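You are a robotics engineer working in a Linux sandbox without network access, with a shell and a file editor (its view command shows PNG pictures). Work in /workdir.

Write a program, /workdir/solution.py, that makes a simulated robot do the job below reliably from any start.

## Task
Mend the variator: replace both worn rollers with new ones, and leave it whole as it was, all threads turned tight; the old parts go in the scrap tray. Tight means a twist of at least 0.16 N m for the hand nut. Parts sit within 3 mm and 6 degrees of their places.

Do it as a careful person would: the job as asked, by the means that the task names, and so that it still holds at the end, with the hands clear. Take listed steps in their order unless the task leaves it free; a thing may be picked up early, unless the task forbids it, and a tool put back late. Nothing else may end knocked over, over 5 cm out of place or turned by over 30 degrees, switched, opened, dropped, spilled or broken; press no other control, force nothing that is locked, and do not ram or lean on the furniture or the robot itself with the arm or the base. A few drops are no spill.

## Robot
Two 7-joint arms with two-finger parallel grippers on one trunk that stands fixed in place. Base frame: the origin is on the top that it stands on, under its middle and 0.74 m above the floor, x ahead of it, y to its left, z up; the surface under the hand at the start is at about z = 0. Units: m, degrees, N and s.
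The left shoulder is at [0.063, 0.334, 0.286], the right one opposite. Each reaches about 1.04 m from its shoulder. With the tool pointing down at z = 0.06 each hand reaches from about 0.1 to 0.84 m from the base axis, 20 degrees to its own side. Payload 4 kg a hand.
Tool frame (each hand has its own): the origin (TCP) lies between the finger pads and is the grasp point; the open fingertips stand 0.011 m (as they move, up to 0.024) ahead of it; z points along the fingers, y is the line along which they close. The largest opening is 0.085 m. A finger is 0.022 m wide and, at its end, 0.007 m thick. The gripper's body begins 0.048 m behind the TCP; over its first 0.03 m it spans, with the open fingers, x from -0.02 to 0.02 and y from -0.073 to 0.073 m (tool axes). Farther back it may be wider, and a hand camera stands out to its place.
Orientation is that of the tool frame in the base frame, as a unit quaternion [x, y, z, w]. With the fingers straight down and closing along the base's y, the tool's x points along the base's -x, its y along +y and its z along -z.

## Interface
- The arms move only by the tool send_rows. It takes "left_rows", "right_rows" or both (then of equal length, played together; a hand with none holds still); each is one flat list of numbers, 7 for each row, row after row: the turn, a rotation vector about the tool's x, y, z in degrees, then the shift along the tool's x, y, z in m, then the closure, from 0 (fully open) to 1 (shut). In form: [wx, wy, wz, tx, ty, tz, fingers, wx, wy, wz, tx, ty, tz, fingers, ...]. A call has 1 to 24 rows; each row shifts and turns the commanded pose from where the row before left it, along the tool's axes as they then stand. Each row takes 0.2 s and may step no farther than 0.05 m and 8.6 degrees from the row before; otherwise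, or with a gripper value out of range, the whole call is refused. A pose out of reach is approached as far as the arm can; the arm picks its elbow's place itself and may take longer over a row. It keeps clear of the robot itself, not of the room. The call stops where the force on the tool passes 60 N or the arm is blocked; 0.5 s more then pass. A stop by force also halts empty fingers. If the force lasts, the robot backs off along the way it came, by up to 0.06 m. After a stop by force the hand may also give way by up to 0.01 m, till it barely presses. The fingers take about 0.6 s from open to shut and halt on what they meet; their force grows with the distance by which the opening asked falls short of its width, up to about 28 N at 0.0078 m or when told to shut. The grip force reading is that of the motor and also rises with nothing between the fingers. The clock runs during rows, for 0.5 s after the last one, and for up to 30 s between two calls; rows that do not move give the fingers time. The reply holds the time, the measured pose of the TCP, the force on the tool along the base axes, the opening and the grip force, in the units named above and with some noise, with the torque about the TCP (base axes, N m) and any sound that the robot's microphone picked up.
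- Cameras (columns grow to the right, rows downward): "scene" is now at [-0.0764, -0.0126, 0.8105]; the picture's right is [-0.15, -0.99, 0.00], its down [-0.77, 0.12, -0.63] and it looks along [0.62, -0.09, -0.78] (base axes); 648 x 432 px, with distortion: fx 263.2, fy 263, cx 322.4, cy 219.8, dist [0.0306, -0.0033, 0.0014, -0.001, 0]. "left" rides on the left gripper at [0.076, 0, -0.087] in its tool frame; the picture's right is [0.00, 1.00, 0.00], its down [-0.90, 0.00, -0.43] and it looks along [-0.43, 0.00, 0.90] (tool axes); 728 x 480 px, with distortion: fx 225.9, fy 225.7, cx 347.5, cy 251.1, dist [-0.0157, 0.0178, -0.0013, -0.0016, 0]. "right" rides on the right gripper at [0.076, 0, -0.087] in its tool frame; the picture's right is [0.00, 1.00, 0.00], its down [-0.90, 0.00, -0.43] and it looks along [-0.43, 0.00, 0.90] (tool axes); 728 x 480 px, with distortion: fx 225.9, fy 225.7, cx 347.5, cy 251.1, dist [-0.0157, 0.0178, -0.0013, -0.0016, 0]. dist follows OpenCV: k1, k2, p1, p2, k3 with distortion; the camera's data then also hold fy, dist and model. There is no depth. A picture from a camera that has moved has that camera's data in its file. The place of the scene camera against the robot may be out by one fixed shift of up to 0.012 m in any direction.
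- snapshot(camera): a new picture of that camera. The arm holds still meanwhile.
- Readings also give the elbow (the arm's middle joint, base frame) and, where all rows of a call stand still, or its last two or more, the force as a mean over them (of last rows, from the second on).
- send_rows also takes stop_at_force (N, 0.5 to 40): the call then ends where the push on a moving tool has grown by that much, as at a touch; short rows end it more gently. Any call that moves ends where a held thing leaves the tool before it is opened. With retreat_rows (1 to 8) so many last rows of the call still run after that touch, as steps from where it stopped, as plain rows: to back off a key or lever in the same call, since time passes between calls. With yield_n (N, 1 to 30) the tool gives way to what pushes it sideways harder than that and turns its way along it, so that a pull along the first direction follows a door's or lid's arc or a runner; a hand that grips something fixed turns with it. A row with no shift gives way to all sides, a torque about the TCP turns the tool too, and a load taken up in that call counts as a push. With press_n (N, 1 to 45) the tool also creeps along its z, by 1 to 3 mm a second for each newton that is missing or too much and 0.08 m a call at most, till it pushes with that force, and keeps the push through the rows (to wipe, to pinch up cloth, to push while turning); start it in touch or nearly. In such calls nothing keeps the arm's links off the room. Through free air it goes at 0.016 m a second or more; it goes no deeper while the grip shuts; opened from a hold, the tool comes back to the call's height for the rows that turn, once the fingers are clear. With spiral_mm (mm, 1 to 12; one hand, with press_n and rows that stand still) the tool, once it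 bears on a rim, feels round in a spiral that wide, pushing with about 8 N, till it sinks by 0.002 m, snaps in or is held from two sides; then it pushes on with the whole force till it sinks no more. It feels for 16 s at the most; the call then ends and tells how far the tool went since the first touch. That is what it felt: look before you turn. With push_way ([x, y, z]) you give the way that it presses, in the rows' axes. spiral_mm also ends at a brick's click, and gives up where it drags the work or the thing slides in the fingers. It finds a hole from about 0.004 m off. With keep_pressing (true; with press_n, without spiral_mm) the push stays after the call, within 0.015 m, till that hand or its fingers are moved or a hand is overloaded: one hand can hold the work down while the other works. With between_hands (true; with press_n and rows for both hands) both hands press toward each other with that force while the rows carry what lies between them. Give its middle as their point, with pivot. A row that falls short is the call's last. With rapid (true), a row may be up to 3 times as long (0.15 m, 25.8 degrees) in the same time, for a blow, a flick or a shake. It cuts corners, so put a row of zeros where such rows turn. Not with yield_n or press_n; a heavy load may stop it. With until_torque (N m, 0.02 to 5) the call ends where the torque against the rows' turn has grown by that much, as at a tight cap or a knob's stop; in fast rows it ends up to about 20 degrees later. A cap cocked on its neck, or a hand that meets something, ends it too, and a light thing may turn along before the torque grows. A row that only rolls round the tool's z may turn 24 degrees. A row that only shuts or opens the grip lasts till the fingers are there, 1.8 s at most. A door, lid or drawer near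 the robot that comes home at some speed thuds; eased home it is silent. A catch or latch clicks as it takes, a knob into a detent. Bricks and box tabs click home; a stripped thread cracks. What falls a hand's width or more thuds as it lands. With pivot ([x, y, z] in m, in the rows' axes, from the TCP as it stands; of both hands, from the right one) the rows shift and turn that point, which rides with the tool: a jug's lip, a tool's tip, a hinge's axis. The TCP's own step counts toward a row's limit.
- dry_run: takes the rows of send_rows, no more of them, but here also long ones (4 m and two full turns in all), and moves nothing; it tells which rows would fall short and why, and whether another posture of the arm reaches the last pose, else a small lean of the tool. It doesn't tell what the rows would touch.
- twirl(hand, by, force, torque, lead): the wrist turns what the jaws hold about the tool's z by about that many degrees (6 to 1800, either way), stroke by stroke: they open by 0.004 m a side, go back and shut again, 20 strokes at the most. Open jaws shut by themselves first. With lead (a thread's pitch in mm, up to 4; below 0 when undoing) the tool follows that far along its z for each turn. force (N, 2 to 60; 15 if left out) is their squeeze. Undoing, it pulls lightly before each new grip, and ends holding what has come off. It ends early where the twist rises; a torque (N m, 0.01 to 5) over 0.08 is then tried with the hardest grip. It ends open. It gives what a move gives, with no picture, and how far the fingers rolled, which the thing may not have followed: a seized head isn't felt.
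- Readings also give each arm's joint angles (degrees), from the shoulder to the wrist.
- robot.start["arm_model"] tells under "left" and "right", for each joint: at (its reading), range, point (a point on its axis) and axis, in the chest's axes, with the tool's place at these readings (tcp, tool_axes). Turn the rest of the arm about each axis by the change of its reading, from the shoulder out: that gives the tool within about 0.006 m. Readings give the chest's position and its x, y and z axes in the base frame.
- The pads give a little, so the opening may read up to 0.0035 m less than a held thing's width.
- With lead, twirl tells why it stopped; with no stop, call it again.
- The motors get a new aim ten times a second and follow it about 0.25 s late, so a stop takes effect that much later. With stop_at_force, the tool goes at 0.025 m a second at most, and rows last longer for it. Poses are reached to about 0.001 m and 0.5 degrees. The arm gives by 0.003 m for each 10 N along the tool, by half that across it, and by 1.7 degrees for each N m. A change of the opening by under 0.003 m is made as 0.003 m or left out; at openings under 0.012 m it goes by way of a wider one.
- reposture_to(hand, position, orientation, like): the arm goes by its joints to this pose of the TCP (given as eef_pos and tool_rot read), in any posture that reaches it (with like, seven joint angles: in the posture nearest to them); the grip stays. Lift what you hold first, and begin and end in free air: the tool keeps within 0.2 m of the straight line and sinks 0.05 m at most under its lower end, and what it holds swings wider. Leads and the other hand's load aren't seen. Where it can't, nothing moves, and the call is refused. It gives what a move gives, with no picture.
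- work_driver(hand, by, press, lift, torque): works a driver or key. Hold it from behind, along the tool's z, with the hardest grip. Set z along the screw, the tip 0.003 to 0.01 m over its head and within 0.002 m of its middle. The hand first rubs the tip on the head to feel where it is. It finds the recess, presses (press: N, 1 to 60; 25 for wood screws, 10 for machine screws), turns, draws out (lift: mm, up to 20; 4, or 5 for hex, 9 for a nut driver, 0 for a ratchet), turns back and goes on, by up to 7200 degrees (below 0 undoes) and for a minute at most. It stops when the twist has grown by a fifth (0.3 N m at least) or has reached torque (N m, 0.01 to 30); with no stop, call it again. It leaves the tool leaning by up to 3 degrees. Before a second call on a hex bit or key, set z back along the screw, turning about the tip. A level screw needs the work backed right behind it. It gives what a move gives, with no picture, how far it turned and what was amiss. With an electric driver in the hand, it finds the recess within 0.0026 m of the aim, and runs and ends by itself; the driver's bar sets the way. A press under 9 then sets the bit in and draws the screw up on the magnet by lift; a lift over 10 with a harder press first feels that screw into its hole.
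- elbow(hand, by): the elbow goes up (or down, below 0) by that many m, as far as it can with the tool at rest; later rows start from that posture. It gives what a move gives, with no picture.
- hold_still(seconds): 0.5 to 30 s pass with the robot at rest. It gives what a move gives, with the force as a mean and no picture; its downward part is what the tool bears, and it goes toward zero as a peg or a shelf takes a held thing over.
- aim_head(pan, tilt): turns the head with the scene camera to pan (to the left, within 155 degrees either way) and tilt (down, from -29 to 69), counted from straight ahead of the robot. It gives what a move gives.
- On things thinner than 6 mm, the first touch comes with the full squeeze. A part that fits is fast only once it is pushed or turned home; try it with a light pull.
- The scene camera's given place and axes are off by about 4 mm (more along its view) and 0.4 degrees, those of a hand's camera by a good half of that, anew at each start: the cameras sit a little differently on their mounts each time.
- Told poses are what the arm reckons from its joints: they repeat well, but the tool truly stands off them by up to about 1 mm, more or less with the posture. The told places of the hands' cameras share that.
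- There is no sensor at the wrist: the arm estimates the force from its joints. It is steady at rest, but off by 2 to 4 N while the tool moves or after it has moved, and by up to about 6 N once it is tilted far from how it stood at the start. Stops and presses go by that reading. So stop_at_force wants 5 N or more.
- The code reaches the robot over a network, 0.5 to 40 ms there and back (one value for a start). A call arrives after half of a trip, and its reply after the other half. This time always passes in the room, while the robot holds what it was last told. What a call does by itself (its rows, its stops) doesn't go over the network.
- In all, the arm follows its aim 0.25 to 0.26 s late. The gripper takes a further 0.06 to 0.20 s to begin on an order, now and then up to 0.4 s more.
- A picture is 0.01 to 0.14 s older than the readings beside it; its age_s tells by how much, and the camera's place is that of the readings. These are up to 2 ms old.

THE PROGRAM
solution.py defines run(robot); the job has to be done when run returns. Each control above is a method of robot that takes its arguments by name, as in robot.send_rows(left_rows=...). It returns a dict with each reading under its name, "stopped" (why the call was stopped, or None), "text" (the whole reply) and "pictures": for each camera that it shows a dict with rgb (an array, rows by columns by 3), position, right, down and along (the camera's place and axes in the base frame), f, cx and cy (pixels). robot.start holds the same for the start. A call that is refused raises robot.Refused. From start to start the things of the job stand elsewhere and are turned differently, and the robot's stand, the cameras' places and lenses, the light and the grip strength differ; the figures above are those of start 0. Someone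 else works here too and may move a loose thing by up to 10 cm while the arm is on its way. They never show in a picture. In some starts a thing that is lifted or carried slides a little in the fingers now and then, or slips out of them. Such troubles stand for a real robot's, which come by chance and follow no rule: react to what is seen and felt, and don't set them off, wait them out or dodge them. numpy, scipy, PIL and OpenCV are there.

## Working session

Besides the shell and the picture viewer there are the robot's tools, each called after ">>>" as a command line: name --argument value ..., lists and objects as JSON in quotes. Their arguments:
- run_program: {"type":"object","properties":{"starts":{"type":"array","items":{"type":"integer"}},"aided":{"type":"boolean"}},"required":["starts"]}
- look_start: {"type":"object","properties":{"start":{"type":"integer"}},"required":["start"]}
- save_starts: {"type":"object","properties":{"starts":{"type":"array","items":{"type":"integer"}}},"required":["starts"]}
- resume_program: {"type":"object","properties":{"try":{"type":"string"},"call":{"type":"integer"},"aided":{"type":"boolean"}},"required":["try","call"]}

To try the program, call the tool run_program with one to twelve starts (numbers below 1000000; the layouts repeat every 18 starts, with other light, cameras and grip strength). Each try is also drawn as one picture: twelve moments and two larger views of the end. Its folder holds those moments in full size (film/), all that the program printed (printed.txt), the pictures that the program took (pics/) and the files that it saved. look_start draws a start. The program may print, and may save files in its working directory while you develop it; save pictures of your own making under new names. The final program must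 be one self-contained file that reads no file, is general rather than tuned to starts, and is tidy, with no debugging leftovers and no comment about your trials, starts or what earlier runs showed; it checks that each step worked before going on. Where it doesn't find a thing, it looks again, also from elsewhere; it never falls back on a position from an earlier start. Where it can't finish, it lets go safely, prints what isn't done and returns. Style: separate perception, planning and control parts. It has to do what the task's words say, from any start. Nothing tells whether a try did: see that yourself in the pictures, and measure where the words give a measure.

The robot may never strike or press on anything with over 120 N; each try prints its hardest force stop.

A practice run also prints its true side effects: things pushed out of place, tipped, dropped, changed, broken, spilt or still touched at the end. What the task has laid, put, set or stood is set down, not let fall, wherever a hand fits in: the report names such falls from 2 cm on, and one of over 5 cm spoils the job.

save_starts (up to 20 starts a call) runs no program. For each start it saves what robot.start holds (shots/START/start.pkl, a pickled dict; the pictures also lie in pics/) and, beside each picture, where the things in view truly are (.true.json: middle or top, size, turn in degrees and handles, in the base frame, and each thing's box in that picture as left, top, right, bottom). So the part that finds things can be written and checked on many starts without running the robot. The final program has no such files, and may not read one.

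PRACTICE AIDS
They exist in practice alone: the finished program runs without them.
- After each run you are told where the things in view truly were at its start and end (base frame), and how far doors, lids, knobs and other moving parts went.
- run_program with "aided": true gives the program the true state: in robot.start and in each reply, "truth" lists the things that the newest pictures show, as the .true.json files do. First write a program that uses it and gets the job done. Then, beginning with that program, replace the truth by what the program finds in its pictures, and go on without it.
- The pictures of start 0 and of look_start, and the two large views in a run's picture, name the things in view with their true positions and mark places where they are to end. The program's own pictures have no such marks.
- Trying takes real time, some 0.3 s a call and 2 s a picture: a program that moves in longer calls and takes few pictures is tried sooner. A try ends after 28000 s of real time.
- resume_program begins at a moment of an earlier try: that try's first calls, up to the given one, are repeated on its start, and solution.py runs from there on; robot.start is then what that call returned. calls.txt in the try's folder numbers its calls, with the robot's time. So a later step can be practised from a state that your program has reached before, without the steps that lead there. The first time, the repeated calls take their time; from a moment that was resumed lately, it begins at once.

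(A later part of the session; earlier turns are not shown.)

```bash
cd /workdir; cat src/a_model.py src/b_view.py
```

```text
"""Mend the variator: take it apart, swap the worn rollers for new ones, and build it up again.

The right hand does the work and sees with its own camera. The file has five parts: what the
hand and the parts look like, perception, planning, control, and the job itself.
Units are metres and degrees, in the robot's base frame unless stated otherwise.
"""
import functools
import itertools
import math
from dataclasses import dataclass

import cv2
import numpy as np
from scipy.optimize import least_squares
from scipy.spatial.transform import Rotation as Rot

# ======================================================================================
# Models of the hand and of the parts
# ======================================================================================

UP = np.array([0.0, 0.0, 1.0])
FULL_GAP = 0.0851
CAMERA_AHEAD = 0.076        # the hand camera's place along the tool's x ...
CAMERA_ABOVE = 0.087        # ... and behind the TCP
BOARD_Z = 0.009


class Failure(Exception):
    """A step of the job could not be done."""


def at(xy, z):
    return np.array([xy[0], xy[1], z], float)


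def heading(degrees):
    return np.array([math.cos(math.radians(degrees)), math.sin(math.radians(degrees)), 0.0])


def bearing(vector):
    return math.degrees(math.atan2(vector[1], vector[0]))


def wrap(degrees, period=360.0):
    return (degrees + period / 2) % period - period / 2


def apart(a, b):
    """Distance as seen from above."""
    return math.hypot(a[0] - b[0], a[1] - b[1])


def turn(axis, degrees):
    return Rot.from_euler(axis, degrees, degrees=True).as_matrix()


@dataclass
class Pose:
    """Place and axes of a body."""
    p: np.ndarray
    R: np.ndarray

    def __call__(self, points):
        return np.asarray(points) @ self.R.T + self.p

    def __mul__(self, other):
        return Pose(self(other.p), self.R @ other.R)

    def inverse(self):
        return Pose(-self.R.T @ self.p, self.R.T)

    @property
    def axis(self):
        return self.R[:, 2]

    @property
    def spin(self):
        return bearing(self.R[:, 0])

    @property
    def tilt(self):
        """Angle between the body's axis and the vertical, either way up."""
        return math.degrees(math.acos(min(1.0, abs(self.R[2, 2]))))


def upright(p, spin=0.0):
    return Pose(np.array(p, float), turn('z', spin))


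def lying(p, axis_bearing):
    return Pose(np.array(p, float), turn('z', axis_bearing) @ turn('y', 90))


def tool_axes(yaw, lean=0.0):
    """Fingers down; the camera on the side that bears yaw + 180; a lean above 0 lifts the camera."""
    return turn('z', yaw) @ turn('y', 180 + lean)


@dataclass
class Tool:
    """A pose of the TCP. The yaw is not wrapped: it follows the wrist joint."""
    p: np.ndarray
    yaw: float
    lean: float = 0.0

    @property
    def pose(self):
        return Pose(self.p, tool_axes(self.yaw, self.lean))

    def raised(self, by):
        return Tool(self.p + by * UP, self.yaw, self.lean)

    def at_height(self, z):
        return Tool(at(self.p, z), self.yaw, self.lean)

    def toward(self, other, share):
        return Tool(self.p + share * (other.p - self.p), self.yaw + share * (other.yaw - self.yaw),
                    self.lean + share * (other.lean - self.lean))


def tip_reach(gap):
    """How far the fingertips stand ahead of the TCP."""
    return 0.024 - 0.013 * (gap / FULL_GAP) ** 2.4


def hand_blocks(gap):
    """The fingers and the palm, each as two rectangles (x0, x1, y0, y1, z) in the tool frame."""
    tip, half = tip_reach(gap), gap / 2
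    finger = [(0.011, half, half + 0.007, tip), (0.011, half, half + 0.008, tip - 0.022),
              (0.013, half, half + 0.020, tip - 0.038), (0.019, half + 0.001, half + 0.029, tip - 0.050),
              (0.020, 0.008, 0.062 + 0.13 * gap, -0.070)]
    blocks = []
    for side in (1, -1):
        sections = [(-x, x, side * y0, side * y1, z) for x, y0, y1, z in finger]
        blocks += list(zip(sections, sections[1:]))
    return blocks + [((-0.020, 0.020, -0.035, 0.035, -0.051), (-0.038, 0.038, -0.045, 0.045, -0.085))]


ARM_BLOCKS = [((-0.049, 0.039, -0.039, 0.039, -0.085), (-0.049, 0.039, -0.039, 0.039, -0.20)),
              ((-0.047, 0.047, -0.047, 0.047, -0.20), (-0.047, 0.047, -0.047, 0.047, -0.35)),
              ((0.045, 0.100, -0.048, 0.048, -0.078), (0.045, 0.100, -0.048, 0.048, -0.16))]


def corners(*rectangles):
    return np.array([(x, y, z) for x0, x1, y0, y1, z in rectangles for x in (x0, x1) for y in (y0, y1)])


def revolve(*rings, count=48):
    """Points on circles (radius, height) about the z axis."""
    a = np.linspace(0, 2 * math.pi, count, endpoint=False)
    return np.vstack([np.c_[r * np.cos(a), r * np.sin(a), np.full(count, z)] for r, z in rings])


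@dataclass(eq=False)
class Part:
    """A round part. Its origin is the middle of its underside; that of a roller is its very middle."""
    name: str
    colour: str
    rings: list             # (radius, height) of the circles that make its outline; the last is the upper rim
    marks: list             # further circles that show as edges
    height: float           # of its top over the origin
    width: float = 0.0      # where the fingers take it
    grip: float = 0.0       # height of the TCP over the origin then
    seat: float = 0.0       # height of the origin in the whole variator
    middle: float = 0.0     # height of its very middle over the origin, for one that can roll

    def __post_init__(self):
        self.radius, self.rim = self.rings[-1]
        self.large = self.radius > 0.03
        self.outline = revolve(*self.rings, count=96 if self.large else 32)
        self.shapes = [(self.outline, self.colour)] + [(revolve(mark), '') for mark in self.marks]


NUT = Part('hand nut', 'red', [(0.0175, 0.0016), (0.01765, 0.0175)], [(0.0177, 0.0173), (0.0068, 0.0176)],
           0.018, width=0.036, grip=0.0245, seat=0.143, middle=0.009)
WASHER = Part('washer', 'steel', [(0.0168, 0.0057)], [(0.0098, 0.0058)], 0.006, width=0.034, grip=0.0235, seat=0.137)
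COVER = Part('dust cover', 'yellow', [(0.072, 0.0), (0.072, 0.030)], [], 0.041, width=0.028, grip=0.054, seat=0.096)
PLATE = Part('ramp plate', 'black', [(0.0621, 0.0019)], [], 0.0245, width=0.030, grip=0.0365, seat=0.100)
PULLEY = Part('sliding pulley', '', [(0.0697, 0.0363)], [(0.067, 0.0365), (0.0257, 0.0295)], 0.046, seat=0.066)
SPINDLE = Part('spindle', '', [(0.005, 0.0155)], [(0.0083, 0.0003)], 0.015, seat=0.140)
NEW_ROLLER = Part('new roller', 'green', [(0.0114, -0.009), (0.0114, 0.009)], [], 0.0115, width=0.018)
WORN_ROLLER = Part('worn roller', 'brown', [(0.011, -0.009), (0.011, 0.009)], [], 0.0115, width=0.018)
ROLLERS = (NEW_ROLLER, WORN_ROLLER)

SPINDLE_TOP = SPINDLE.seat + SPINDLE.height
THREAD_PITCH = 0.002
STAND_HALF = 0.070
STAND_TOP = 0.022
CHANNELS = 6
ROLLER_CIRCLE = 0.0385      # the rollers' distance from the spindle ...
ROLLER_Z = 0.093            # ... and their height in the pulley
STRAY_Z = 0.096             # about the height of one that has fallen beside its channel
WALL_Z = 0.094              # top of the channels' walls ...
WALL_SIDE = 0.0115          # ... and their distance from a channel's middle
POST_CIRCLE = 0.061         # the pulley's three guide posts ...
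POST_Z = 0.112              # ... and their top
SHOE_CIRCLE = 0.056         # the ramp plate's guide shoes, in its own frame
SHOE_Z = 0.012
TRAY_FLOOR = 0.004          # over what the tray stands on


@dataclass
class Box:
    """A rectangular thing. Its origin is the middle of its underside."""
    colour: str
    half: np.ndarray
    height: float
    rounding: float         # radius of its corners ...
    taper: float = 0.0      # ... and by how much it is smaller below

    def __post_init__(self):
        arcs = revolve((self.rounding - self.taper, 0), (self.rounding, self.height), count=16) @ turn('z', 11.25)
        self.shapes = [(arcs + np.sign(arcs) * at(self.half - self.rounding, 0), self.colour)]

    def beyond(self, points):
        """How far points, in the box's own frame, lie outside it as seen from above; below 0 inside."""
        return (np.abs(points[..., :2]) - self.half).max(-1)


BOARD = Box('board', np.array([0.350, 0.165]), BOARD_Z, 0.001)
TRAY = Box('yellow', np.array([0.055, 0.050]), 0.030, 0.006, 0.0013)


# ======================================================================================
# Perception
# ======================================================================================

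BOARD_COLOUR = np.array([1.28, 1.0, 0.63])


class View:
    """One picture with its camera model, a mask of the hand, and colour classes."""

    def __init__(self, picture, gap=None, tool=None, mount=np.zeros(6), gain=np.ones(3)):
        self.rgb = picture['rgb']
        self.smooth = cv2.GaussianBlur(self.rgb.astype(np.float32), (0, 0), 0.7)
        self.told = Pose(np.array(picture['position'], float),
                         np.array([picture['right'], picture['down'], picture['along']], float).T)
        self.focal = np.array([picture['f'], picture.get('fy', picture['f'])])
        self.centre = np.array([picture['cx'], picture['cy']])
        self.dist = np.array(picture.get('dist', np.zeros(5)), float)
        self.gap, self.tool = gap, tool
        self.adjust(mount, gain)

    def place(self, mount):
        """Correct the told place of the camera by a shift and a turn in its own axes."""
        self.camera = self.told * Pose(mount[:3], Rot.from_rotvec(mount[3:]).as_matrix())

    def adjust(self, mount, gain):
        self.place(mount)
        self.gain, self.masks = gain, {}
        self.clear = np.ones(self.rgb.shape[:2], np.float32)
        if self.tool is not None:
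            for block in hand_blocks(self.gap):
                self.hide(self.tool(corners(*block)), 2)

    def hide(self, points, margin):
        """Leave a convex body out of the picture, with a margin in pixels."""
        hull = cv2.convexHull(self.project(points, True).astype(np.int32))
        cv2.fillConvexPoly(self.clear, hull, 0)
        cv2.polylines(self.clear, [hull], True, 0, 2 * margin + 1)
        self.masks = {}

    def project(self, points, far_out=False):
        """Pixels of points. Points well outside the field of view go to (-999, -999)."""
        c = (np.asarray(points) - self.camera.p) @ self.camera.R
        depth = np.maximum(c[..., 2], 1e-3)
        x, y = c[..., 0] / depth, c[..., 1] / depth
        k1, k2, p1, p2, k3 = self.dist
        r2 = np.minimum(x * x + y * y, 4.5)
        k = 1 + r2 * (k1 + r2 * (k2 + r2 * k3))
        uv = np.stack([x * k + 2 * p1 * x * y + p2 * (r2 + 2 * x * x),
                       y * k + 2 * p2 * x * y + p1 * (r2 + 2 * y * y)], -1) * self.focal + self.centre
        return uv if far_out else np.where(((r2 < 4.5) & (c[..., 2] > 1e-3))[..., None], uv, -999.0)

    def on_level(self, uv, z):
        """Where the rays of these pixels meet the level z."""
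        plain = cv2.undistortPoints(((np.reshape(uv, (-1, 1, 2)) - self.centre) / self.focal), np.eye(3), self.dist)
        rays = np.c_[plain.reshape(-1, 2), np.ones(len(plain))] @ self.camera.R.T
        return self.camera.p + rays * ((z - self.camera.p[2]) / np.minimum(rays[:, 2], -1e-3))[:, None]

    def read(self, image, uv):
        """Values of an image at pixels of any array shape; zero outside the picture."""
        flat = np.reshape(uv, (-1, uv.shape[-2], 2)).astype(np.float32)
        return cv2.remap(image, flat, None, cv2.INTER_LINEAR).reshape(uv.shape[:-1] + image.shape[2:])

    def share(self, colour, points):
        """The share of the visible ones among these points that have a colour; 0 if few are visible."""
        uv = self.project(points)
        seen = self.read(self.clear, uv).sum(-1)
        return self.read(self.mask(colour), uv).sum(-1) / np.maximum(seen, 0.2 * uv.shape[-2])

    def mask(self, colour):
        if colour not in self.masks:
            red, green, blue = cv2.split(self.smooth * self.gain.astype(np.float32) + 2)
            r, b = red / green, blue / green
            glare, dark = self.smooth > 238, green < 0.45 * np.percentile(green[::8, ::8], 80)
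            rule = {'red': lambda: (r > 1.9) & (red > 30) | glare[..., 0] & (r > 1.25) & (b > 0.78),
                    'green': lambda: (r < 0.85) & (b < 0.95) & (green > 14),
                    'brown': lambda: (r > 1.5) & (r < 2.6) & (b < 0.8) & (red > 25),
                    'yellow': lambda: (r > 1.0) & (r < 1.7) & (b < 0.52) & (red > 40) | glare[..., 1] & (b < 0.85),
                    'board': lambda: (r > 1.12) & (r < 1.45) & (b > 0.52) & (b < 0.675) & (red > 40),
                    'steel': lambda: (r > 0.85) & (r < 1.3) & (b > 0.76) & (b < 1.3),
                    'black': lambda: (r > 0.8) & (r < 1.35) & (b < 1.4) & ((b > 0.8) & (green < 130) | (b > 0.62) & dark),
                    'vivid': lambda: np.minimum(np.minimum(r, b), 1) < 0.6 * np.maximum(r, 1)}[colour]
            self.masks[colour] = rule().astype(np.float32) * self.clear
        return self.masks[colour]

    def blobs(self, colour, z, least):
        """Place on the level z and area of each patch of a colour that is larger than `least` square metres."""
        mask = cv2.morphologyEx(self.mask(colour).astype(np.uint8), cv2.MORPH_OPEN, np.ones((2, 2), np.uint8))
        _, _, stats, middles = cv2.connectedComponentsWithStats(mask)
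        found = []
        for pixels, uv in zip(stats[1:, cv2.CC_STAT_AREA], middles[1:]):
            if pixels >= 12:
                p = self.on_level(uv, z)[0]
                sight = p - self.camera.p
                area = pixels * (sight @ self.camera.axis) ** 3 / np.linalg.norm(sight) / self.focal[0] ** 2
                if area > least:
                    found.append((p, area))
        return found


class Grid:
    """A square of cells on a level plane."""

    def __init__(self, middle, half, cell):
        self.cell, self.count = cell, 2 * int(half / cell) + 1
        self.origin = np.array(middle[:2]) - cell * (self.count // 2)

    def points(self, z):
        steps = np.arange(self.count) * self.cell
        x, y = np.meshgrid(self.origin[0] + steps, self.origin[1] + steps)
        return np.stack([x, y, np.full_like(x, z)], -1)

    def index(self, points):
        return np.rint((np.asarray(points)[..., :2] - self.origin) / self.cell).astype(np.int32)

    def peak(self, score):
        _, best, _, where = cv2.minMaxLoc(score)
        return self.origin + self.cell * np.array(where), best


def correlate(image, kernel):
    return cv2.filter2D(image.astype(np.float32), -1, kernel.astype(np.float32), borderType=cv2.BORDER_CONSTANT)


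def spot_round(view, part, base, middle, half):
    """Look in a square for an upright part at the height `base`: its rim, filled with its colour."""
    cell = max(part.radius / 30, half / 200, 0.001)
    grid = Grid(middle, half + part.radius, cell)
    uv = view.project(grid.points(base + part.rim))
    top, clear = view.read(view.smooth, uv), view.read(view.clear, uv)
    inner = cv2.erode(clear, np.ones((3, 3)))
    gx, gy = cv2.Sobel(top, -1, 1, 0), cv2.Sobel(top, -1, 0, 1)
    weight = inner / ((gx * gx + gy * gy).sum(2) + 45.0 ** 2)
    steps = np.arange(-int(part.radius / cell) - 2, int(part.radius / cell) + 3) * cell
    x, y = np.meshgrid(steps, steps)
    r, angle = np.hypot(x, y), np.arctan2(y, x)
    ring = np.exp(-((r - part.radius) / cell) ** 2)
    edge = (correlate((gx * gx - gy * gy).sum(2) * weight, ring * np.cos(2 * angle))
            + correlate(2 * (gx * gy).sum(2) * weight, ring * np.sin(2 * angle)))
    score = np.maximum(edge, 0) / np.maximum(correlate(inner, ring), 0.55 * ring.sum())
    if part.colour:
        face = (r > 0.62 * part.radius) & (r < 0.92 * part.radius)
        fill = correlate(view.read(view.mask(part.colour), uv), face)
        score *= fill / np.maximum(correlate(clear, face), 0.5 * face.sum())
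    xy, best = grid.peak(score)
    return upright(at(xy, base)), best


def spot_box(views, box, base, middle, half):
    """Look in a square for a box at the height `base`: its colour inside its upper edge, and not outside."""
    cell, size = math.sqrt(box.half.max()) / 65, float(np.linalg.norm(box.half))
    grid = Grid(middle, half + size, cell)
    coloured = seen = 0
    for view in views:
        uv = view.project(grid.points(base + 0.6 * box.height))
        coloured, seen = coloured + view.read(view.mask(box.colour), uv), seen + view.read(view.clear, uv)
    evidence = (2 * coloured - seen) / np.maximum(seen, 1)
    spots = Grid((0, 0), size + 6 * cell, cell).points(0)
    found = []
    for spin in np.arange(-90, 90, math.degrees(2.5 * cell / size)):
        beyond = box.beyond(spots @ turn('z', spin))
        scores = [sign * correlate(evidence, band) / np.maximum(correlate(np.minimum(seen, 1), band), 0.45 * band.sum())
                  for sign, band in ((1, (beyond < 0) & (beyond > -5 * cell)), (-1, (beyond > cell) & (beyond < 5 * cell)))]
        xy, score = grid.peak((scores[0] + scores[1]) / 2)
        found.append((upright(at(xy, base), spin), score))
    return max(found, key=lambda f: f[1])


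def silhouette(view, pose, shape):
    """Evenly spread points of a convex shape (in its own frame) on its outline, and their normals."""
    uv = view.project(pose(shape), True)
    hull = cv2.convexHull(uv.astype(np.float32), returnPoints=False)[:, 0]
    hull = np.r_[hull, hull[0]]
    run = np.r_[0, np.cumsum(np.linalg.norm(np.diff(uv[hull], axis=0), axis=1))]
    spots = np.linspace(0, run[-1], int(np.clip(run[-1] / 2.5, 24, 160)), endpoint=False)
    points = np.stack([np.interp(spots, run, shape[hull, k]) for k in range(3)], -1)
    along = np.diff(uv[hull], axis=0)[np.searchsorted(run, spots, 'right') - 1]
    normals = np.c_[along[:, 1], -along[:, 0]] / np.linalg.norm(along, axis=1)[:, None]
    return points, normals


def trace_outline(view, pose, shape, colour, window):
    """Match a shape's outline with edges no farther than `window` pixels from it.

    Gives the outline's points that have an edge, their normals, the edges' pixels, and the
    number of points that were free to be seen (at least two fifths of all).
    """
    points, normals = silhouette(view, pose, shape)
    uv = view.project(pose(points))
    steps = np.arange(-window - 2, window + 2.01, 0.25)
    line = uv[:, None] + steps[None, :, None] * normals[:, None]
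    values, clear = view.read(view.smooth, line), view.read(view.clear, line)
    contrast = np.linalg.norm(values[:, 12:-4] - values[:, 4:-12], axis=2)
    merit = contrast * np.exp(-0.5 * (steps[8:-8] / window) ** 2) * (np.minimum(clear[:, :-16], clear[:, 16:]) > 0.5)
    if colour:
        inside = view.read(view.mask(colour), line)
        merit = merit * (0.05 + inside[:, :-16] * (1.2 - inside[:, 16:]))
    crest = np.zeros(contrast.shape, bool)
    crest[:, 1:-1] = (contrast[:, 1:-1] >= contrast[:, :-2]) & (contrast[:, 1:-1] > contrast[:, 2:])
    merit = merit * crest
    rows, best = np.arange(len(uv)), np.clip(merit.argmax(1), 1, merit.shape[1] - 2)
    a, b, c = (contrast[rows, best + k] for k in (-1, 0, 1))
    offsets = steps[8:-8][best] + 0.125 * (a - c) / np.minimum(a - 2 * b + c, -1e-6)
    good = (merit[rows, best] > 4) & (b > 8)
    free = max((clear[:, len(steps) // 2] > 0.5).sum(), 0.4 * len(uv))
    return points[good], normals[good], (uv + offsets[:, None] * normals)[good], free


def misfit(view, pose, trace):
    points, normals, edges, _ = trace
    return ((view.project(pose(points), True) - edges) * normals).sum(1)


def fit_pose(views, part, guess, slack, windows=(7, 4, 2), frame=np.eye(3)):
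    """Fit a part to its edges in the views.

    `slack` tells how far the pose may be from the guess: three shifts and three turns, along
    the axes of `frame`. Gives the pose and the share of the outline that lies on an edge.
    """
    scale = np.r_[slack[:3], np.radians(slack[3:])]

    def posed(x):
        step = x * scale
        return Pose(guess.p + frame @ step[:3], Rot.from_rotvec(frame @ step[3:]).as_matrix() @ guess.R)

    def residuals(x):
        pose = posed(x)
        return np.concatenate([misfit(view, pose, trace) for view, trace in traces])

    x = np.zeros(6)
    for window in windows:
        shapes = part.shapes if window <= 4 else part.shapes[:1]
        traces = [(view, trace_outline(view, posed(x), *shape, window)) for view in views for shape in shapes]
        r = residuals(x)
        if len(r) < 8:
            return guess, 0.0
        slopes = np.stack([(residuals(x + 1e-3 * e) - r) * 1e3 for e in np.eye(6)], -1)
        step = np.zeros(6)
        for softness in np.geomspace(window, 0.2 * window, 6):
            weights = 1 / (1 + ((r + slopes @ step) / softness) ** 2) ** 2
            step = -np.linalg.solve(slopes.T @ (weights[:, None] * slopes) + np.eye(6), slopes.T @ (weights * r) + x)
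        x = x + step
    return posed(x), float((np.abs(residuals(x)) < 1.0).sum() / sum(trace[3] for _, trace in traces))
```

```bash
cd /workdir; sed -n 322,395p src/f_job.py; cat src/c_find.py
```

```text
        else:
            self.grip_on_spindle(part)
        bench.stack = [other for other in bench.stack if other is not part]
        arm.move([arm.aim.at_height(SPINDLE_TOP + 0.012 + part.grip)], 0.01)

    def grip_on_spindle(self, part):
        """Take a part that sits on the spindle, also if it is caught a little too high."""
        arm, bench = self.arm, self.bench
        tool = Tool(bench.seated(part).p + part.grip * UP, WORK_YAW)
        arm.move([tool.at_height(arm.aim.p[2]), tool.at_height(SPINDLE_TOP + 0.03), tool.raised(0.018)], 0.02)
        if arm.feel(tool) and arm.pose.p[2] > tool.p[2] + 0.003:
            tool = tool.at_height(arm.pose.p[2] + 0.003)
            arm.move([tool])
        if not arm.take(part, upright(tool.p - part.grip * UP, bench.posts - 30 if part is PLATE else 0.0)):
            raise Mishap(f'the fingers missed the {part.name}')

    def stroke_yaws(self, centre=None):
        """The two ends of a stroke of the wrist."""
        middle = self.reach.middle_yaw(at(self.bench.centre if centre is None else centre, 0))
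        return middle - STROKE / 2, middle + STROKE / 2

    def regrip_nut(self, yaw):
        """Bring open fingers round the nut on its thread, with this yaw."""
        arm = self.arm
        arm.part = None
        tool = Tool(self.bench.seated(NUT).p + NUT.grip * UP, yaw)
        if arm.pose.p[2] > tool.p[2] + 0.016:
            arm.set_fingers(NUT_OPENING)
            self.go(tool.raised(0.022))
            if arm.feel(tool):
                raise Mishap('the fingers came down on the hand nut')
        elif not arm.roll(yaw - arm.aim.yaw, NUT_OPENING):
            raise Mishap('the wrist was stopped at the nut')
        elif np.linalg.norm(arm.pose.p - tool.p) > 0.0008 or abs(arm.aim.lean) > 1:
            arm.move([tool])

    def turn_nut(self, degrees, **options):
        """Shut the fingers and turn the nut, to the left if above 0; tell whether it went all the way."""
        arm, bench = self.arm, self.bench
        before = arm.aim.yaw
        free = arm.roll(degrees, 0, THREAD_PITCH, **options)
        bench.nut_base = float(np.clip(bench.nut_base + THREAD_PITCH * (arm.aim.yaw - before) / 360, NUT.seat, SPINDLE_TOP + 0.001))
        log('stroke', free, arm.aim.yaw, arm.measured().yaw - arm.aim.yaw, arm.twist, bench.nut_base)  # DEV
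        if abs(arm.gap - NUT.width) > 0.003:
            raise Mishap('the fingers lost the hand nut')
        return free

    def nut_comes_free(self):
        """Pull lightly at the nut."""
        start = self.arm.aim
        if not self.arm.feel(start.raised(0.004), step=0.001):
            return True
        self.arm.follow([start])
        return False

    def unscrew_nut(self):
        arm = self.arm
        for _ in range(12):
            self.regrip_nut(self.stroke_yaws()[0])
            self.turn_nut(STROKE)
            if self.bench.nut_base > SPINDLE_TOP - 0.002 and self.nut_comes_free():
                arm.hold(NUT, upright(arm.pose.p - NUT.grip * UP))
                return
        raise Failure('the hand nut does not come off')

    # ---- the rollers -----------------------------------------------------------------------

    def read_channels(self):
        """Look into the open pulley; note each channel's bearing and what it holds, and any roller astray."""
        bench = self.bench
        view = self.view_variator()
        spin = pulley_spin(view, bench.pulley)
        bench.posts += wrap(spin + 30 - bench.posts, 60)
        bench.channels = [(angle, channel_content(view, bench.pulley, angle, bench.roller_at(angle)))


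def fit_flat(view, part, base, middle, half):
    """The best pose of an upright part at the height `base` within a square, and how well it fits."""
    guess, score = spot_round(view, part, base, middle, half)
    if score < 0.25:
        return guess, 0.0
    return fit_pose([view], part, guess, [0.003, 0.003, 0.0003, 0.2, 0.2, 0.01], (7, 4, 2) if part.colour else (3, 2, 2))


def find_seated(view, part, middle, half):
    """The pose of a part that sits on the spindle, within a square, or None."""
    pose, quality = fit_flat(view, part, part.seat, middle, half)
    return pose if quality > 0.5 else None


def sits_at(view, part, seated):
    """Whether a view shows a part in this pose on the spindle."""
    if part is PLATE:
        return view.share('black', seated(revolve((0.033, 0.012), (0.045, 0.008)))) > 0.5 and plate_spin(view, seated) is not None
    pose, quality = fit_pose([view], part, seated, [0.0015, 0.0015, 0.0015, 1, 1, 0.01], (5, 3, 2))
    colour = view.share(part.colour, pose(revolve((0.8 * part.radius, part.rim))))
    log('is_on', part.name, pose, quality, colour)  # DEV
    return quality > 0.5 and colour > 0.4 and apart(pose.p, seated.p) < 0.003 and abs(pose.p[2] - seated.p[2]) < 0.0035


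def find_spindle(view, near):
    """The spindle's place, from its tip and shoulder, given that of a part that sits round it."""
    guess = upright(at(near, SPINDLE.seat))
    pose, quality = fit_pose([view], SPINDLE, guess, [0.001, 0.001, 0.0001, 0.01, 0.01, 0.01], (3, 2, 2))
    return (pose if quality > 0.4 else guess).p[:2]


def find_variator(views, middle, half):
    """The place of the whole variator, by its cover with the nut on top, or None."""
    best, place = 0.2, None
    for view in views:
        cover, score = spot_round(view, COVER, COVER.seat, middle, half)
        nut = view.share('red', upright(at(cover.p, NUT.seat))(revolve((0.004, 0.012), (0.013, 0.018))))
        if score > best and nut > 0.2:
            best, place = score, cover.p[:2]
    return place


def calibrate_camera(views, near):
    """Find how the hand camera sits on its mount, from views of the variator from several sides.

    Gives the correction of the mount and the variator's place, or None if the views disagree.
    """
    traces = []
    for view in views:
        guess, _ = spot_round(view, COVER, COVER.seat, near, 0.04)
        pose, quality = fit_pose([view], COVER, guess, [0.004, 0.004, 0.005, 1, 1, 0.01], (9, 5, 3, 2))
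        if quality > 0.5:
            traces.append((view, COVER, trace_outline(view, pose, COVER.outline, COVER.colour, 2)))
    if len(traces) < 3:
        return None
    views = [view for view, _, _ in traces]
    scale = np.r_[[0.003] * 3, np.radians([0.25] * 3), 0.05, 0.05]

    def seated(part, x):
        return upright(at(near + x[6:] * scale[6:], part.seat))

    def residuals(x):
        for view in views:
            view.place(x[:6] * scale[:6])
        return np.concatenate([misfit(view, seated(part, x), trace) for view, part, trace in traces] + [x])

    x = np.zeros(8)
    for window in (3, 2, 2):
        x = least_squares(residuals, x, loss='soft_l1', f_scale=0.4, max_nfev=12).x
        residuals(x)
        traces = [(view, part, trace_outline(view, seated(part, x), part.outline, part.colour, window))
                  for view in views for part in (COVER, NUT)]
    for view, part, trace in traces:
        if part is COVER and (np.abs(misfit(view, seated(part, x), trace)) < 1.0).sum() < 0.5 * trace[3]:
            return None
    return x[:6] * scale[:6], seated(COVER, x).p[:2]


def colour_gain(view, centre):
    """Gains that give the board round the variator its usual colour."""
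    uv = view.project(upright(at(centre, BOARD_Z))(revolve((0.12, 0), (0.14, 0), (0.16, 0), count=90)))
    colours = view.read(view.smooth, uv)[view.read(view.clear, uv) > 0.5] + 2
    colours = colours / colours[:, 1:2]
    woody = colours[(colours[:, 0] > 1.1) & (colours[:, 0] < 1.5) & (colours[:, 2] > 0.5) & (colours[:, 2] < 0.74)]
    return BOARD_COLOUR / np.median(woody, axis=0) if len(woody) > 20 else np.ones(3)


@dataclass
class Board:
    """The work board: its pose, the cells with small rails on it, and the side where the leaflet stands."""
    pose: Pose
    rails: np.ndarray
    leaflet: np.ndarray

    def beyond(self, points):
        return BOARD.beyond(self.pose.inverse()(points))

    def toward_leaflet(self, points):
        """How far points lie past the board's edge on the leaflet's side."""
        if not self.leaflet.any():
            return np.full(np.shape(points)[:-1], -1.0)
        return self.pose.inverse()(points) @ self.leaflet - BOARD.half @ np.abs(self.leaflet[:2])

    def level(self, point):
        return BOARD_Z if self.beyond(at(point, 0)) < 0 else 0.0


def find_board(views, centre):
    """The board that the variator stands on, or None. The first view has to be one from above."""
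    guess, score = spot_box(views, BOARD, 0.0, centre, 0.3)
    log('board score', score)  # DEV
    if score < 0.4:
        return None
    pose, _ = fit_pose(views, BOARD, guess, [0.01, 0.01, 0.0001, 0.01, 0.01, 2], (14, 10, 7, 4, 2))
    board, view = Board(pose, np.zeros((0, 3)), np.zeros(3)), views[0]
    cells = Grid(pose.p, 0.45, 0.002).points(BOARD_Z)
    uv, outside = view.project(cells), board.beyond(cells)
    grey = np.log(view.read(view.smooth, uv).sum(2) + 10)
    wood = cv2.erode(view.read(view.mask('board'), uv), np.ones((3, 3)))
    lines = cv2.morphologyEx(grey, cv2.MORPH_BLACKHAT, np.ones((5, 5), np.uint8))
    board.rails = cells[(lines > 0.13) & (cv2.dilate(wood, np.ones((5, 5))) > 0.5) & (outside < -0.01)]
    paper = np.zeros(outside.shape, bool)
    for view in views:
        uv = view.project(cells)
        green = view.read(view.smooth, uv)[..., 1]
        usual = np.median(green[(view.read(view.mask('board'), uv) > 0.5) & (outside < 0)])
        paper |= (view.read(view.mask('steel'), uv) > 0.5) & (green > usual)
    paper = pose.inverse()(cells[paper & (outside > 0) & (outside < 0.055)])
    sides = [(k, sign) for k in (0, 1) for sign in (1, -1)]
    counts = [(sign * paper[:, k] > BOARD.half[k]).sum() for k, sign in sides]
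    log('paper', counts)  # DEV
    if max(counts) > 100:
        k, sign = sides[int(np.argmax(counts))]
        board.leaflet[k] = sign
    return board


def find_tray(view, board, middle, half):
    """The pose of the scrap tray's underside within a square, or None."""
    guess, score = spot_box([view], TRAY, BOARD_Z, middle, half)
    if score < 0.55 or board.beyond(guess.p) > 0.1 or board.toward_leaflet(guess.p) > 0:
        return None
    guesses = [upright(at(guess.p, board.level(guess.p)), guess.spin + a) for a in (0, 90)]
    fits = [fit_pose([view], TRAY, guess, [0.008, 0.008, 0.0005, 0.2, 0.2, 8], (14, 8, 4, 3, 2)) for guess in guesses]
    pose, quality = max(fits, key=lambda fit: fit[1])
    log('tray score', score, quality)  # DEV
    return pose if quality > 0.45 else None


def fit_rolling(view, part, place, level):
    """The pose of a roller or the nut that rests on `level` near a place, and how well it fits."""
    toward = bearing(view.camera.p - place)
    guesses = [lying(at(place, level + part.radius) - part.middle * heading(way), way)
               for way in toward + np.arange(-75, 90, 30)]
    if part in ROLLERS:
        guesses.append(upright(at(place, level + part.width / 2)))
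    slack = [0.004, 0.004, 0.0005, 1.5, 1.5, 15] if level <= BOARD_Z + 0.001 else [0.004, 0.004, 0.004, 8, 8, 15]
    fits = [fit_pose([view], part, guess, slack, (6, 4, 3, 2)) for guess in guesses]
    if part is NEW_ROLLER:
        fits = [(pose, quality * brass_agrees(view, pose)) for pose, quality in fits]
    return max(fits, key=lambda fit: fit[1])


def brass_agrees(view, pose):
    """How well the picture shows a new roller's brass core where the pose puts it, and nowhere else."""
    toward = view.camera.p - pose.p
    toward /= np.linalg.norm(toward)
    facing = toward @ pose.axis
    side = revolve((0.0114, -0.005), (0.0114, 0.0), (0.0114, 0.005), count=24)
    side = side[(side * [1, 1, 0]) @ pose.R.T @ toward > 0.0114 * 0.6 * math.sqrt(1 - facing ** 2)]
    green = view.share('green', pose(side)) if abs(facing) < 0.9 else 1.0
    core = revolve((0.002, math.copysign(0.009, facing)), (0.005, math.copysign(0.009, facing)), count=12)
    brass = 1 - view.share('green', pose(core)) if abs(facing) > 0.35 else 1.0
    return 0.3 + 0.7 * green * brass


def fit_blobs(view, part, ground, middle, half):
    """For each patch of a part's colour within a square: the best pose of such a part on the ground, and its merit."""
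    def borne(point, level):
        inner, outer = ground(point + revolve((0.002, 0), (0.007, 0), count=12)).reshape(2, -1).max(1)
        return max(inner, outer) == level and (inner == level or level > BOARD_Z + 0.001)

    camera, around, found = view.camera.p, revolve((0.008, 0), count=8), []
    for place, _ in view.blobs(part.colour, BOARD_Z + part.radius, 7e-5):
        sight = (place - camera) / (place[2] - camera[2])
        levels = np.unique(ground(place + np.outer(np.arange(-0.01, 0.16, 0.002), sight)[:, None] + around))
        fits = []
        for level in levels[levels < min(0.15, camera[2] - 0.06)]:
            rest = camera + (level + part.radius - camera[2]) * sight
            if (ground(rest + around) == level).any() and np.abs(rest[:2] - middle[:2]).max() < half:
                pose, merit = fit_rolling(view, part, rest, float(level))
                fits += [(pose, merit)] if borne(pose((0, 0, part.middle)), level) else []
        found += sorted(fits, key=lambda fit: fit[1])[-1:]
    return found


def leaning_guesses(view, part, ground, centre):
    """Poses of a large round part that leans on the variator: those that cover most of its colour and little else."""
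    face = revolve(*((share * part.radius, part.rim) for share in (0.5, 0.75, 0.95)), count=16)
    underside, guesses = np.vstack([revolve((part.radius, 0), count=24), face]), []
    for way, tilt, out in itertools.product(range(0, 360, 12), range(15, 70, 10), np.arange(0.03, 0.13, 0.012)):
        pose = Pose(at(centre, 0) + out * heading(way), turn('z', way) @ turn('y', tilt))
        pose.p[2] = (ground(pose(underside)) - pose(underside)[:, 2]).max()
        sight = view.camera.p - pose((0, 0, part.rim))
        size = max(sight @ pose.axis, 0) / np.linalg.norm(sight) ** 3
        guesses.append((pose, (view.share(part.colour, pose(face)) - 0.75) * size))
    return [pose for pose, score in sorted(guesses, key=lambda guess: -guess[1])[:6] if score > 0]


def fit_tilted(view, part, ground, centre, middle, half):
    """Poses, with their merits, of a round part that leans on something or lies on top of it."""
    levels = [z for z in (0.005, 0.015, 0.03, 0.05, 0.075, 0.1, 0.126, 0.14, 0.155) if z < view.camera.p[2] - 0.08]
    spotted = sorted((spot_round(view, part, level, middle, half) for level in levels), key=lambda spot: -spot[1])
    guesses = [guess for guess, score in spotted[:4] if score > 0.1]
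    if part.large:
        guesses += leaning_guesses(view, part, ground, centre)
    windows = (16, 11, 7, 4, 3, 2) if part.large else (7, 5, 4, 3, 2)
    fits = [fit_pose([view], part, guess, [0.008, 0.008, 0.01, 8, 8, 8], windows) for guess in guesses]
    return [(pose, quality - 0.1) for pose, quality in fits
            if abs((pose(part.outline)[:, 2] - ground(pose(part.outline))).min()) < 0.03 and shows_face(view, part, pose)]


def shows_face(view, part, pose):
    """Whether a round part's face is in view and has its colour; the open pulley has a like rim, but shows rollers."""
    face = pose(revolve((0.65 * part.radius, part.rim), (0.85 * part.radius, part.rim)))
    sight = view.camera.p - pose((0, 0, part.rim))
    return (sight @ pose.axis > 0.3 * np.linalg.norm(sight)
            and view.share(part.colour, face) > 0.65 and view.share('green', face) < 0.05)


def find_loose(view, part, ground, centre, middle, half):
    """Poses of the parts of a kind that lie about within a square.

    `ground` gives the height under points, and `centre` is the variator's place.
    """
    if part in ROLLERS:
        least = 0.25 if part is NEW_ROLLER else 0.5     # nothing else is green, but much is brown
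        fits = fit_blobs(view, part, ground, middle, half)
        log('blobs', part.name, fits)  # DEV
        return [pose for pose, merit in fits if merit > least]
    fits = []
    for level in (BOARD_Z, 0.0):
        pose, quality = fit_flat(view, part, level, middle, half)
        if abs(ground(pose.p) - level) < 0.001:
            if quality > 0.75:
                return [pose]
            fits.append((pose, quality))
    fits += fit_tilted(view, part, ground, centre, middle, half)
    if part is NUT:
        fits += fit_blobs(view, part, ground, middle, half)
    log('loose', part.name, fits)  # DEV
    return [pose for pose, merit in sorted(fits, key=lambda fit: fit[1])[-1:] if merit > 0.5]


def pulley_spin(view, centre):
    """The bearing of one of the open pulley's channels, by the tops of their walls."""
    spins = np.arange(-30, 30, 0.25)
    along, across = np.meshgrid(np.linspace(0.034, 0.062, 12), [-0.002, 0, 0.002])
    walls = np.array([np.stack([along, across + side * WALL_SIDE, np.full_like(along, WALL_Z)], -1) @ turn('z', 60 * k).T
                      for k in range(CHANNELS) for side in (1, -1)])
    uv = view.project(np.array([upright(at(centre, 0), spin)(walls) for spin in spins]))
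    grey = (view.read(view.smooth, uv).sum(-1) * view.read(view.clear, uv).min(-2, keepdims=True)).mean(-1)
    ridge = np.sqrt(np.abs(grey[..., 1] - grey[..., 0])) + np.sqrt(np.abs(grey[..., 1] - grey[..., 2]))
    score = ridge.mean(1)
    return float(spins[np.argmax(sum(np.roll(score, k) for k in range(-3, 4)))])


def channel_pose(centre, angle):
    """The pose of a roller in the channel of this bearing."""
    return lying(at(centre, ROLLER_Z) + ROLLER_CIRCLE * heading(angle), angle + 90)


def channel_content(view, centre, angle, before):
    """The kind of roller that lies properly in a channel, or None.

    One that was not there before has to show between the walls, and be longer along them than across.
    """
    roller = upright(channel_pose(centre, angle).p, angle)

    def share(colour, x, y, z):
        """How much of a rectangle, given by its ranges along and across the channel, has a colour."""
        return view.share(colour, roller([(a, b, z) for a in np.linspace(*x, 41) for b in np.linspace(*y, 41)]))

    back, band, span = (-0.006, 0.006), (-0.004, 0.004), (-0.016, 0.016)
    for part in ROLLERS:
        on_walls = max(share(part.colour, back, (y, y), 0.001) for y in (-0.0125, 0.0125)) > 0.5
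        crosswise = share(part.colour, span, band, 0.005) < share(part.colour, band, span, 0.005) + 0.015
        if share(part.colour, back, back, 0.007) > 0.6 and (part is before or not (on_walls or crosswise)):
            return part
    return None


def find_strays(view, centre):
    """Kind and rough pose of each roller in the grey, open pulley, as seen from overhead."""
    grid = Grid(centre, COVER.radius, 0.001)
    cells, found = grid.points(STRAY_Z), []
    vivid = view.read(np.maximum(view.mask('vivid'), view.mask('green')), view.project(cells))
    vivid[np.linalg.norm(cells[..., :2] - centre, axis=-1) > PULLEY.radius - 0.004] = 0
    while True:
        xy, score = grid.peak(cv2.GaussianBlur(vivid, (0, 0), 8))
        if score < 0.25:
            return found
        patch = (np.linalg.norm(cells[..., :2] - xy, axis=-1) < 0.016) & (vivid > 0)
        part = NEW_ROLLER if view.share('green', cells[patch]) > 0.2 else WORN_ROLLER
        found.append((part, lying(at(xy, STRAY_Z), bearing(xy - centre) + 90)))
        vivid[patch] = 0


def plate_spin(view, pose):
    """The bearing of one of the ramp plate's three pairs of white shoes, or None."""
    spins = np.arange(-60, 60, 0.25)
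    along, across = np.meshgrid(SHOE_CIRCLE + np.linspace(-0.003, 0.003, 4), [-0.0095, -0.005, 0.005, 0.0095])
    pair = np.stack([along, across, np.full_like(along, SHOE_Z)], -1)
    level = Pose(pose.p, pose.R @ turn('z', -pose.spin))
    uv = view.project(level(np.array([[pair @ turn('z', spin + 120 * k).T for k in range(3)] for spin in spins])))
    grey = np.log(view.read(view.smooth, uv)[..., 1].mean(-1) + 10)
    seen = view.read(view.clear, uv).min((-1, -2))
    score = ((np.minimum(grey[..., 1], grey[..., 2]) - (grey[..., 0] + grey[..., 3]) / 2) * seen).clip(0).sum(1)
    best = int(np.argmax(score))
    if score[best] < 0.35:
        return None
    near = np.arange(best - 10, best + 11)
    weights = (score[near % len(spins)] - 0.5 * score[best]).clip(0)
    return float(spins[0] + 0.25 * (near @ weights) / weights.sum())


def fit_held(view, part, guess):
    """The pose of a part between the fingers, where it may have slid or tipped, or None."""
    tipping = 0.01 if part in ROLLERS else 5.0 if part.large else 2.0
    slack = [0.003, 0.0015, 0.003, 0.4, tipping, 0.01]
    best, merit = None, 0.45
    for slide in ([0, 0, 0], [0, 0, 0.004], [0.004, 0, 0], [-0.004, 0, 0], [0, 0, 0.008]):
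        start = Pose(guess.p + view.tool.R @ slide, guess.R)
        pose, quality = fit_pose([view], part, start, slack, (8, 4, 3, 2), view.tool.R)
        if quality > merit:
            best, merit = pose, quality + 0.05
        if merit > 0.85:
            break
    spin = plate_spin(view, best) if part is PLATE and best is not None else None
    return best if spin is None else Pose(best.p, best.R @ turn('z', wrap(spin - 30 - best.spin, 120)))


def scrap_in_tray(view, tray):
    """Rough poses of the worn rollers in the tray. One on end shows a thin sickle; two may make one patch."""
    cells = Grid((0, 0), TRAY.half.max(), 0.001).points(TRAY_FLOOR + WORN_ROLLER.radius)
    brown = (view.read(view.mask('brown'), view.project(tray(cells))) > 0.5) & (TRAY.beyond(cells) < 0)
    brown = cv2.morphologyEx(brown.astype(np.uint8), cv2.MORPH_OPEN, np.ones((2, 2), np.uint8))
    brown = cv2.morphologyEx(brown, cv2.MORPH_CLOSE, np.ones((5, 5), np.uint8))
    found = []
    for patch in cv2.findContours(brown, cv2.RETR_EXTERNAL, cv2.CHAIN_APPROX_NONE)[0]:
        (column, row), _ = cv2.minEnclosingCircle(patch)
        place, square_mm = cells[int(row), int(column)], cv2.contourArea(cv2.convexHull(patch))
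        if square_mm > 50 and TRAY.beyond(place) < -0.006:
            log('scrap area', square_mm)  # DEV
            shifts = (0,) if square_mm < 510 else (-0.01, 0.01)
            found += [lying(tray(place + (shift, 0, 0)), tray.spin) for shift in shifts]
    return found
```

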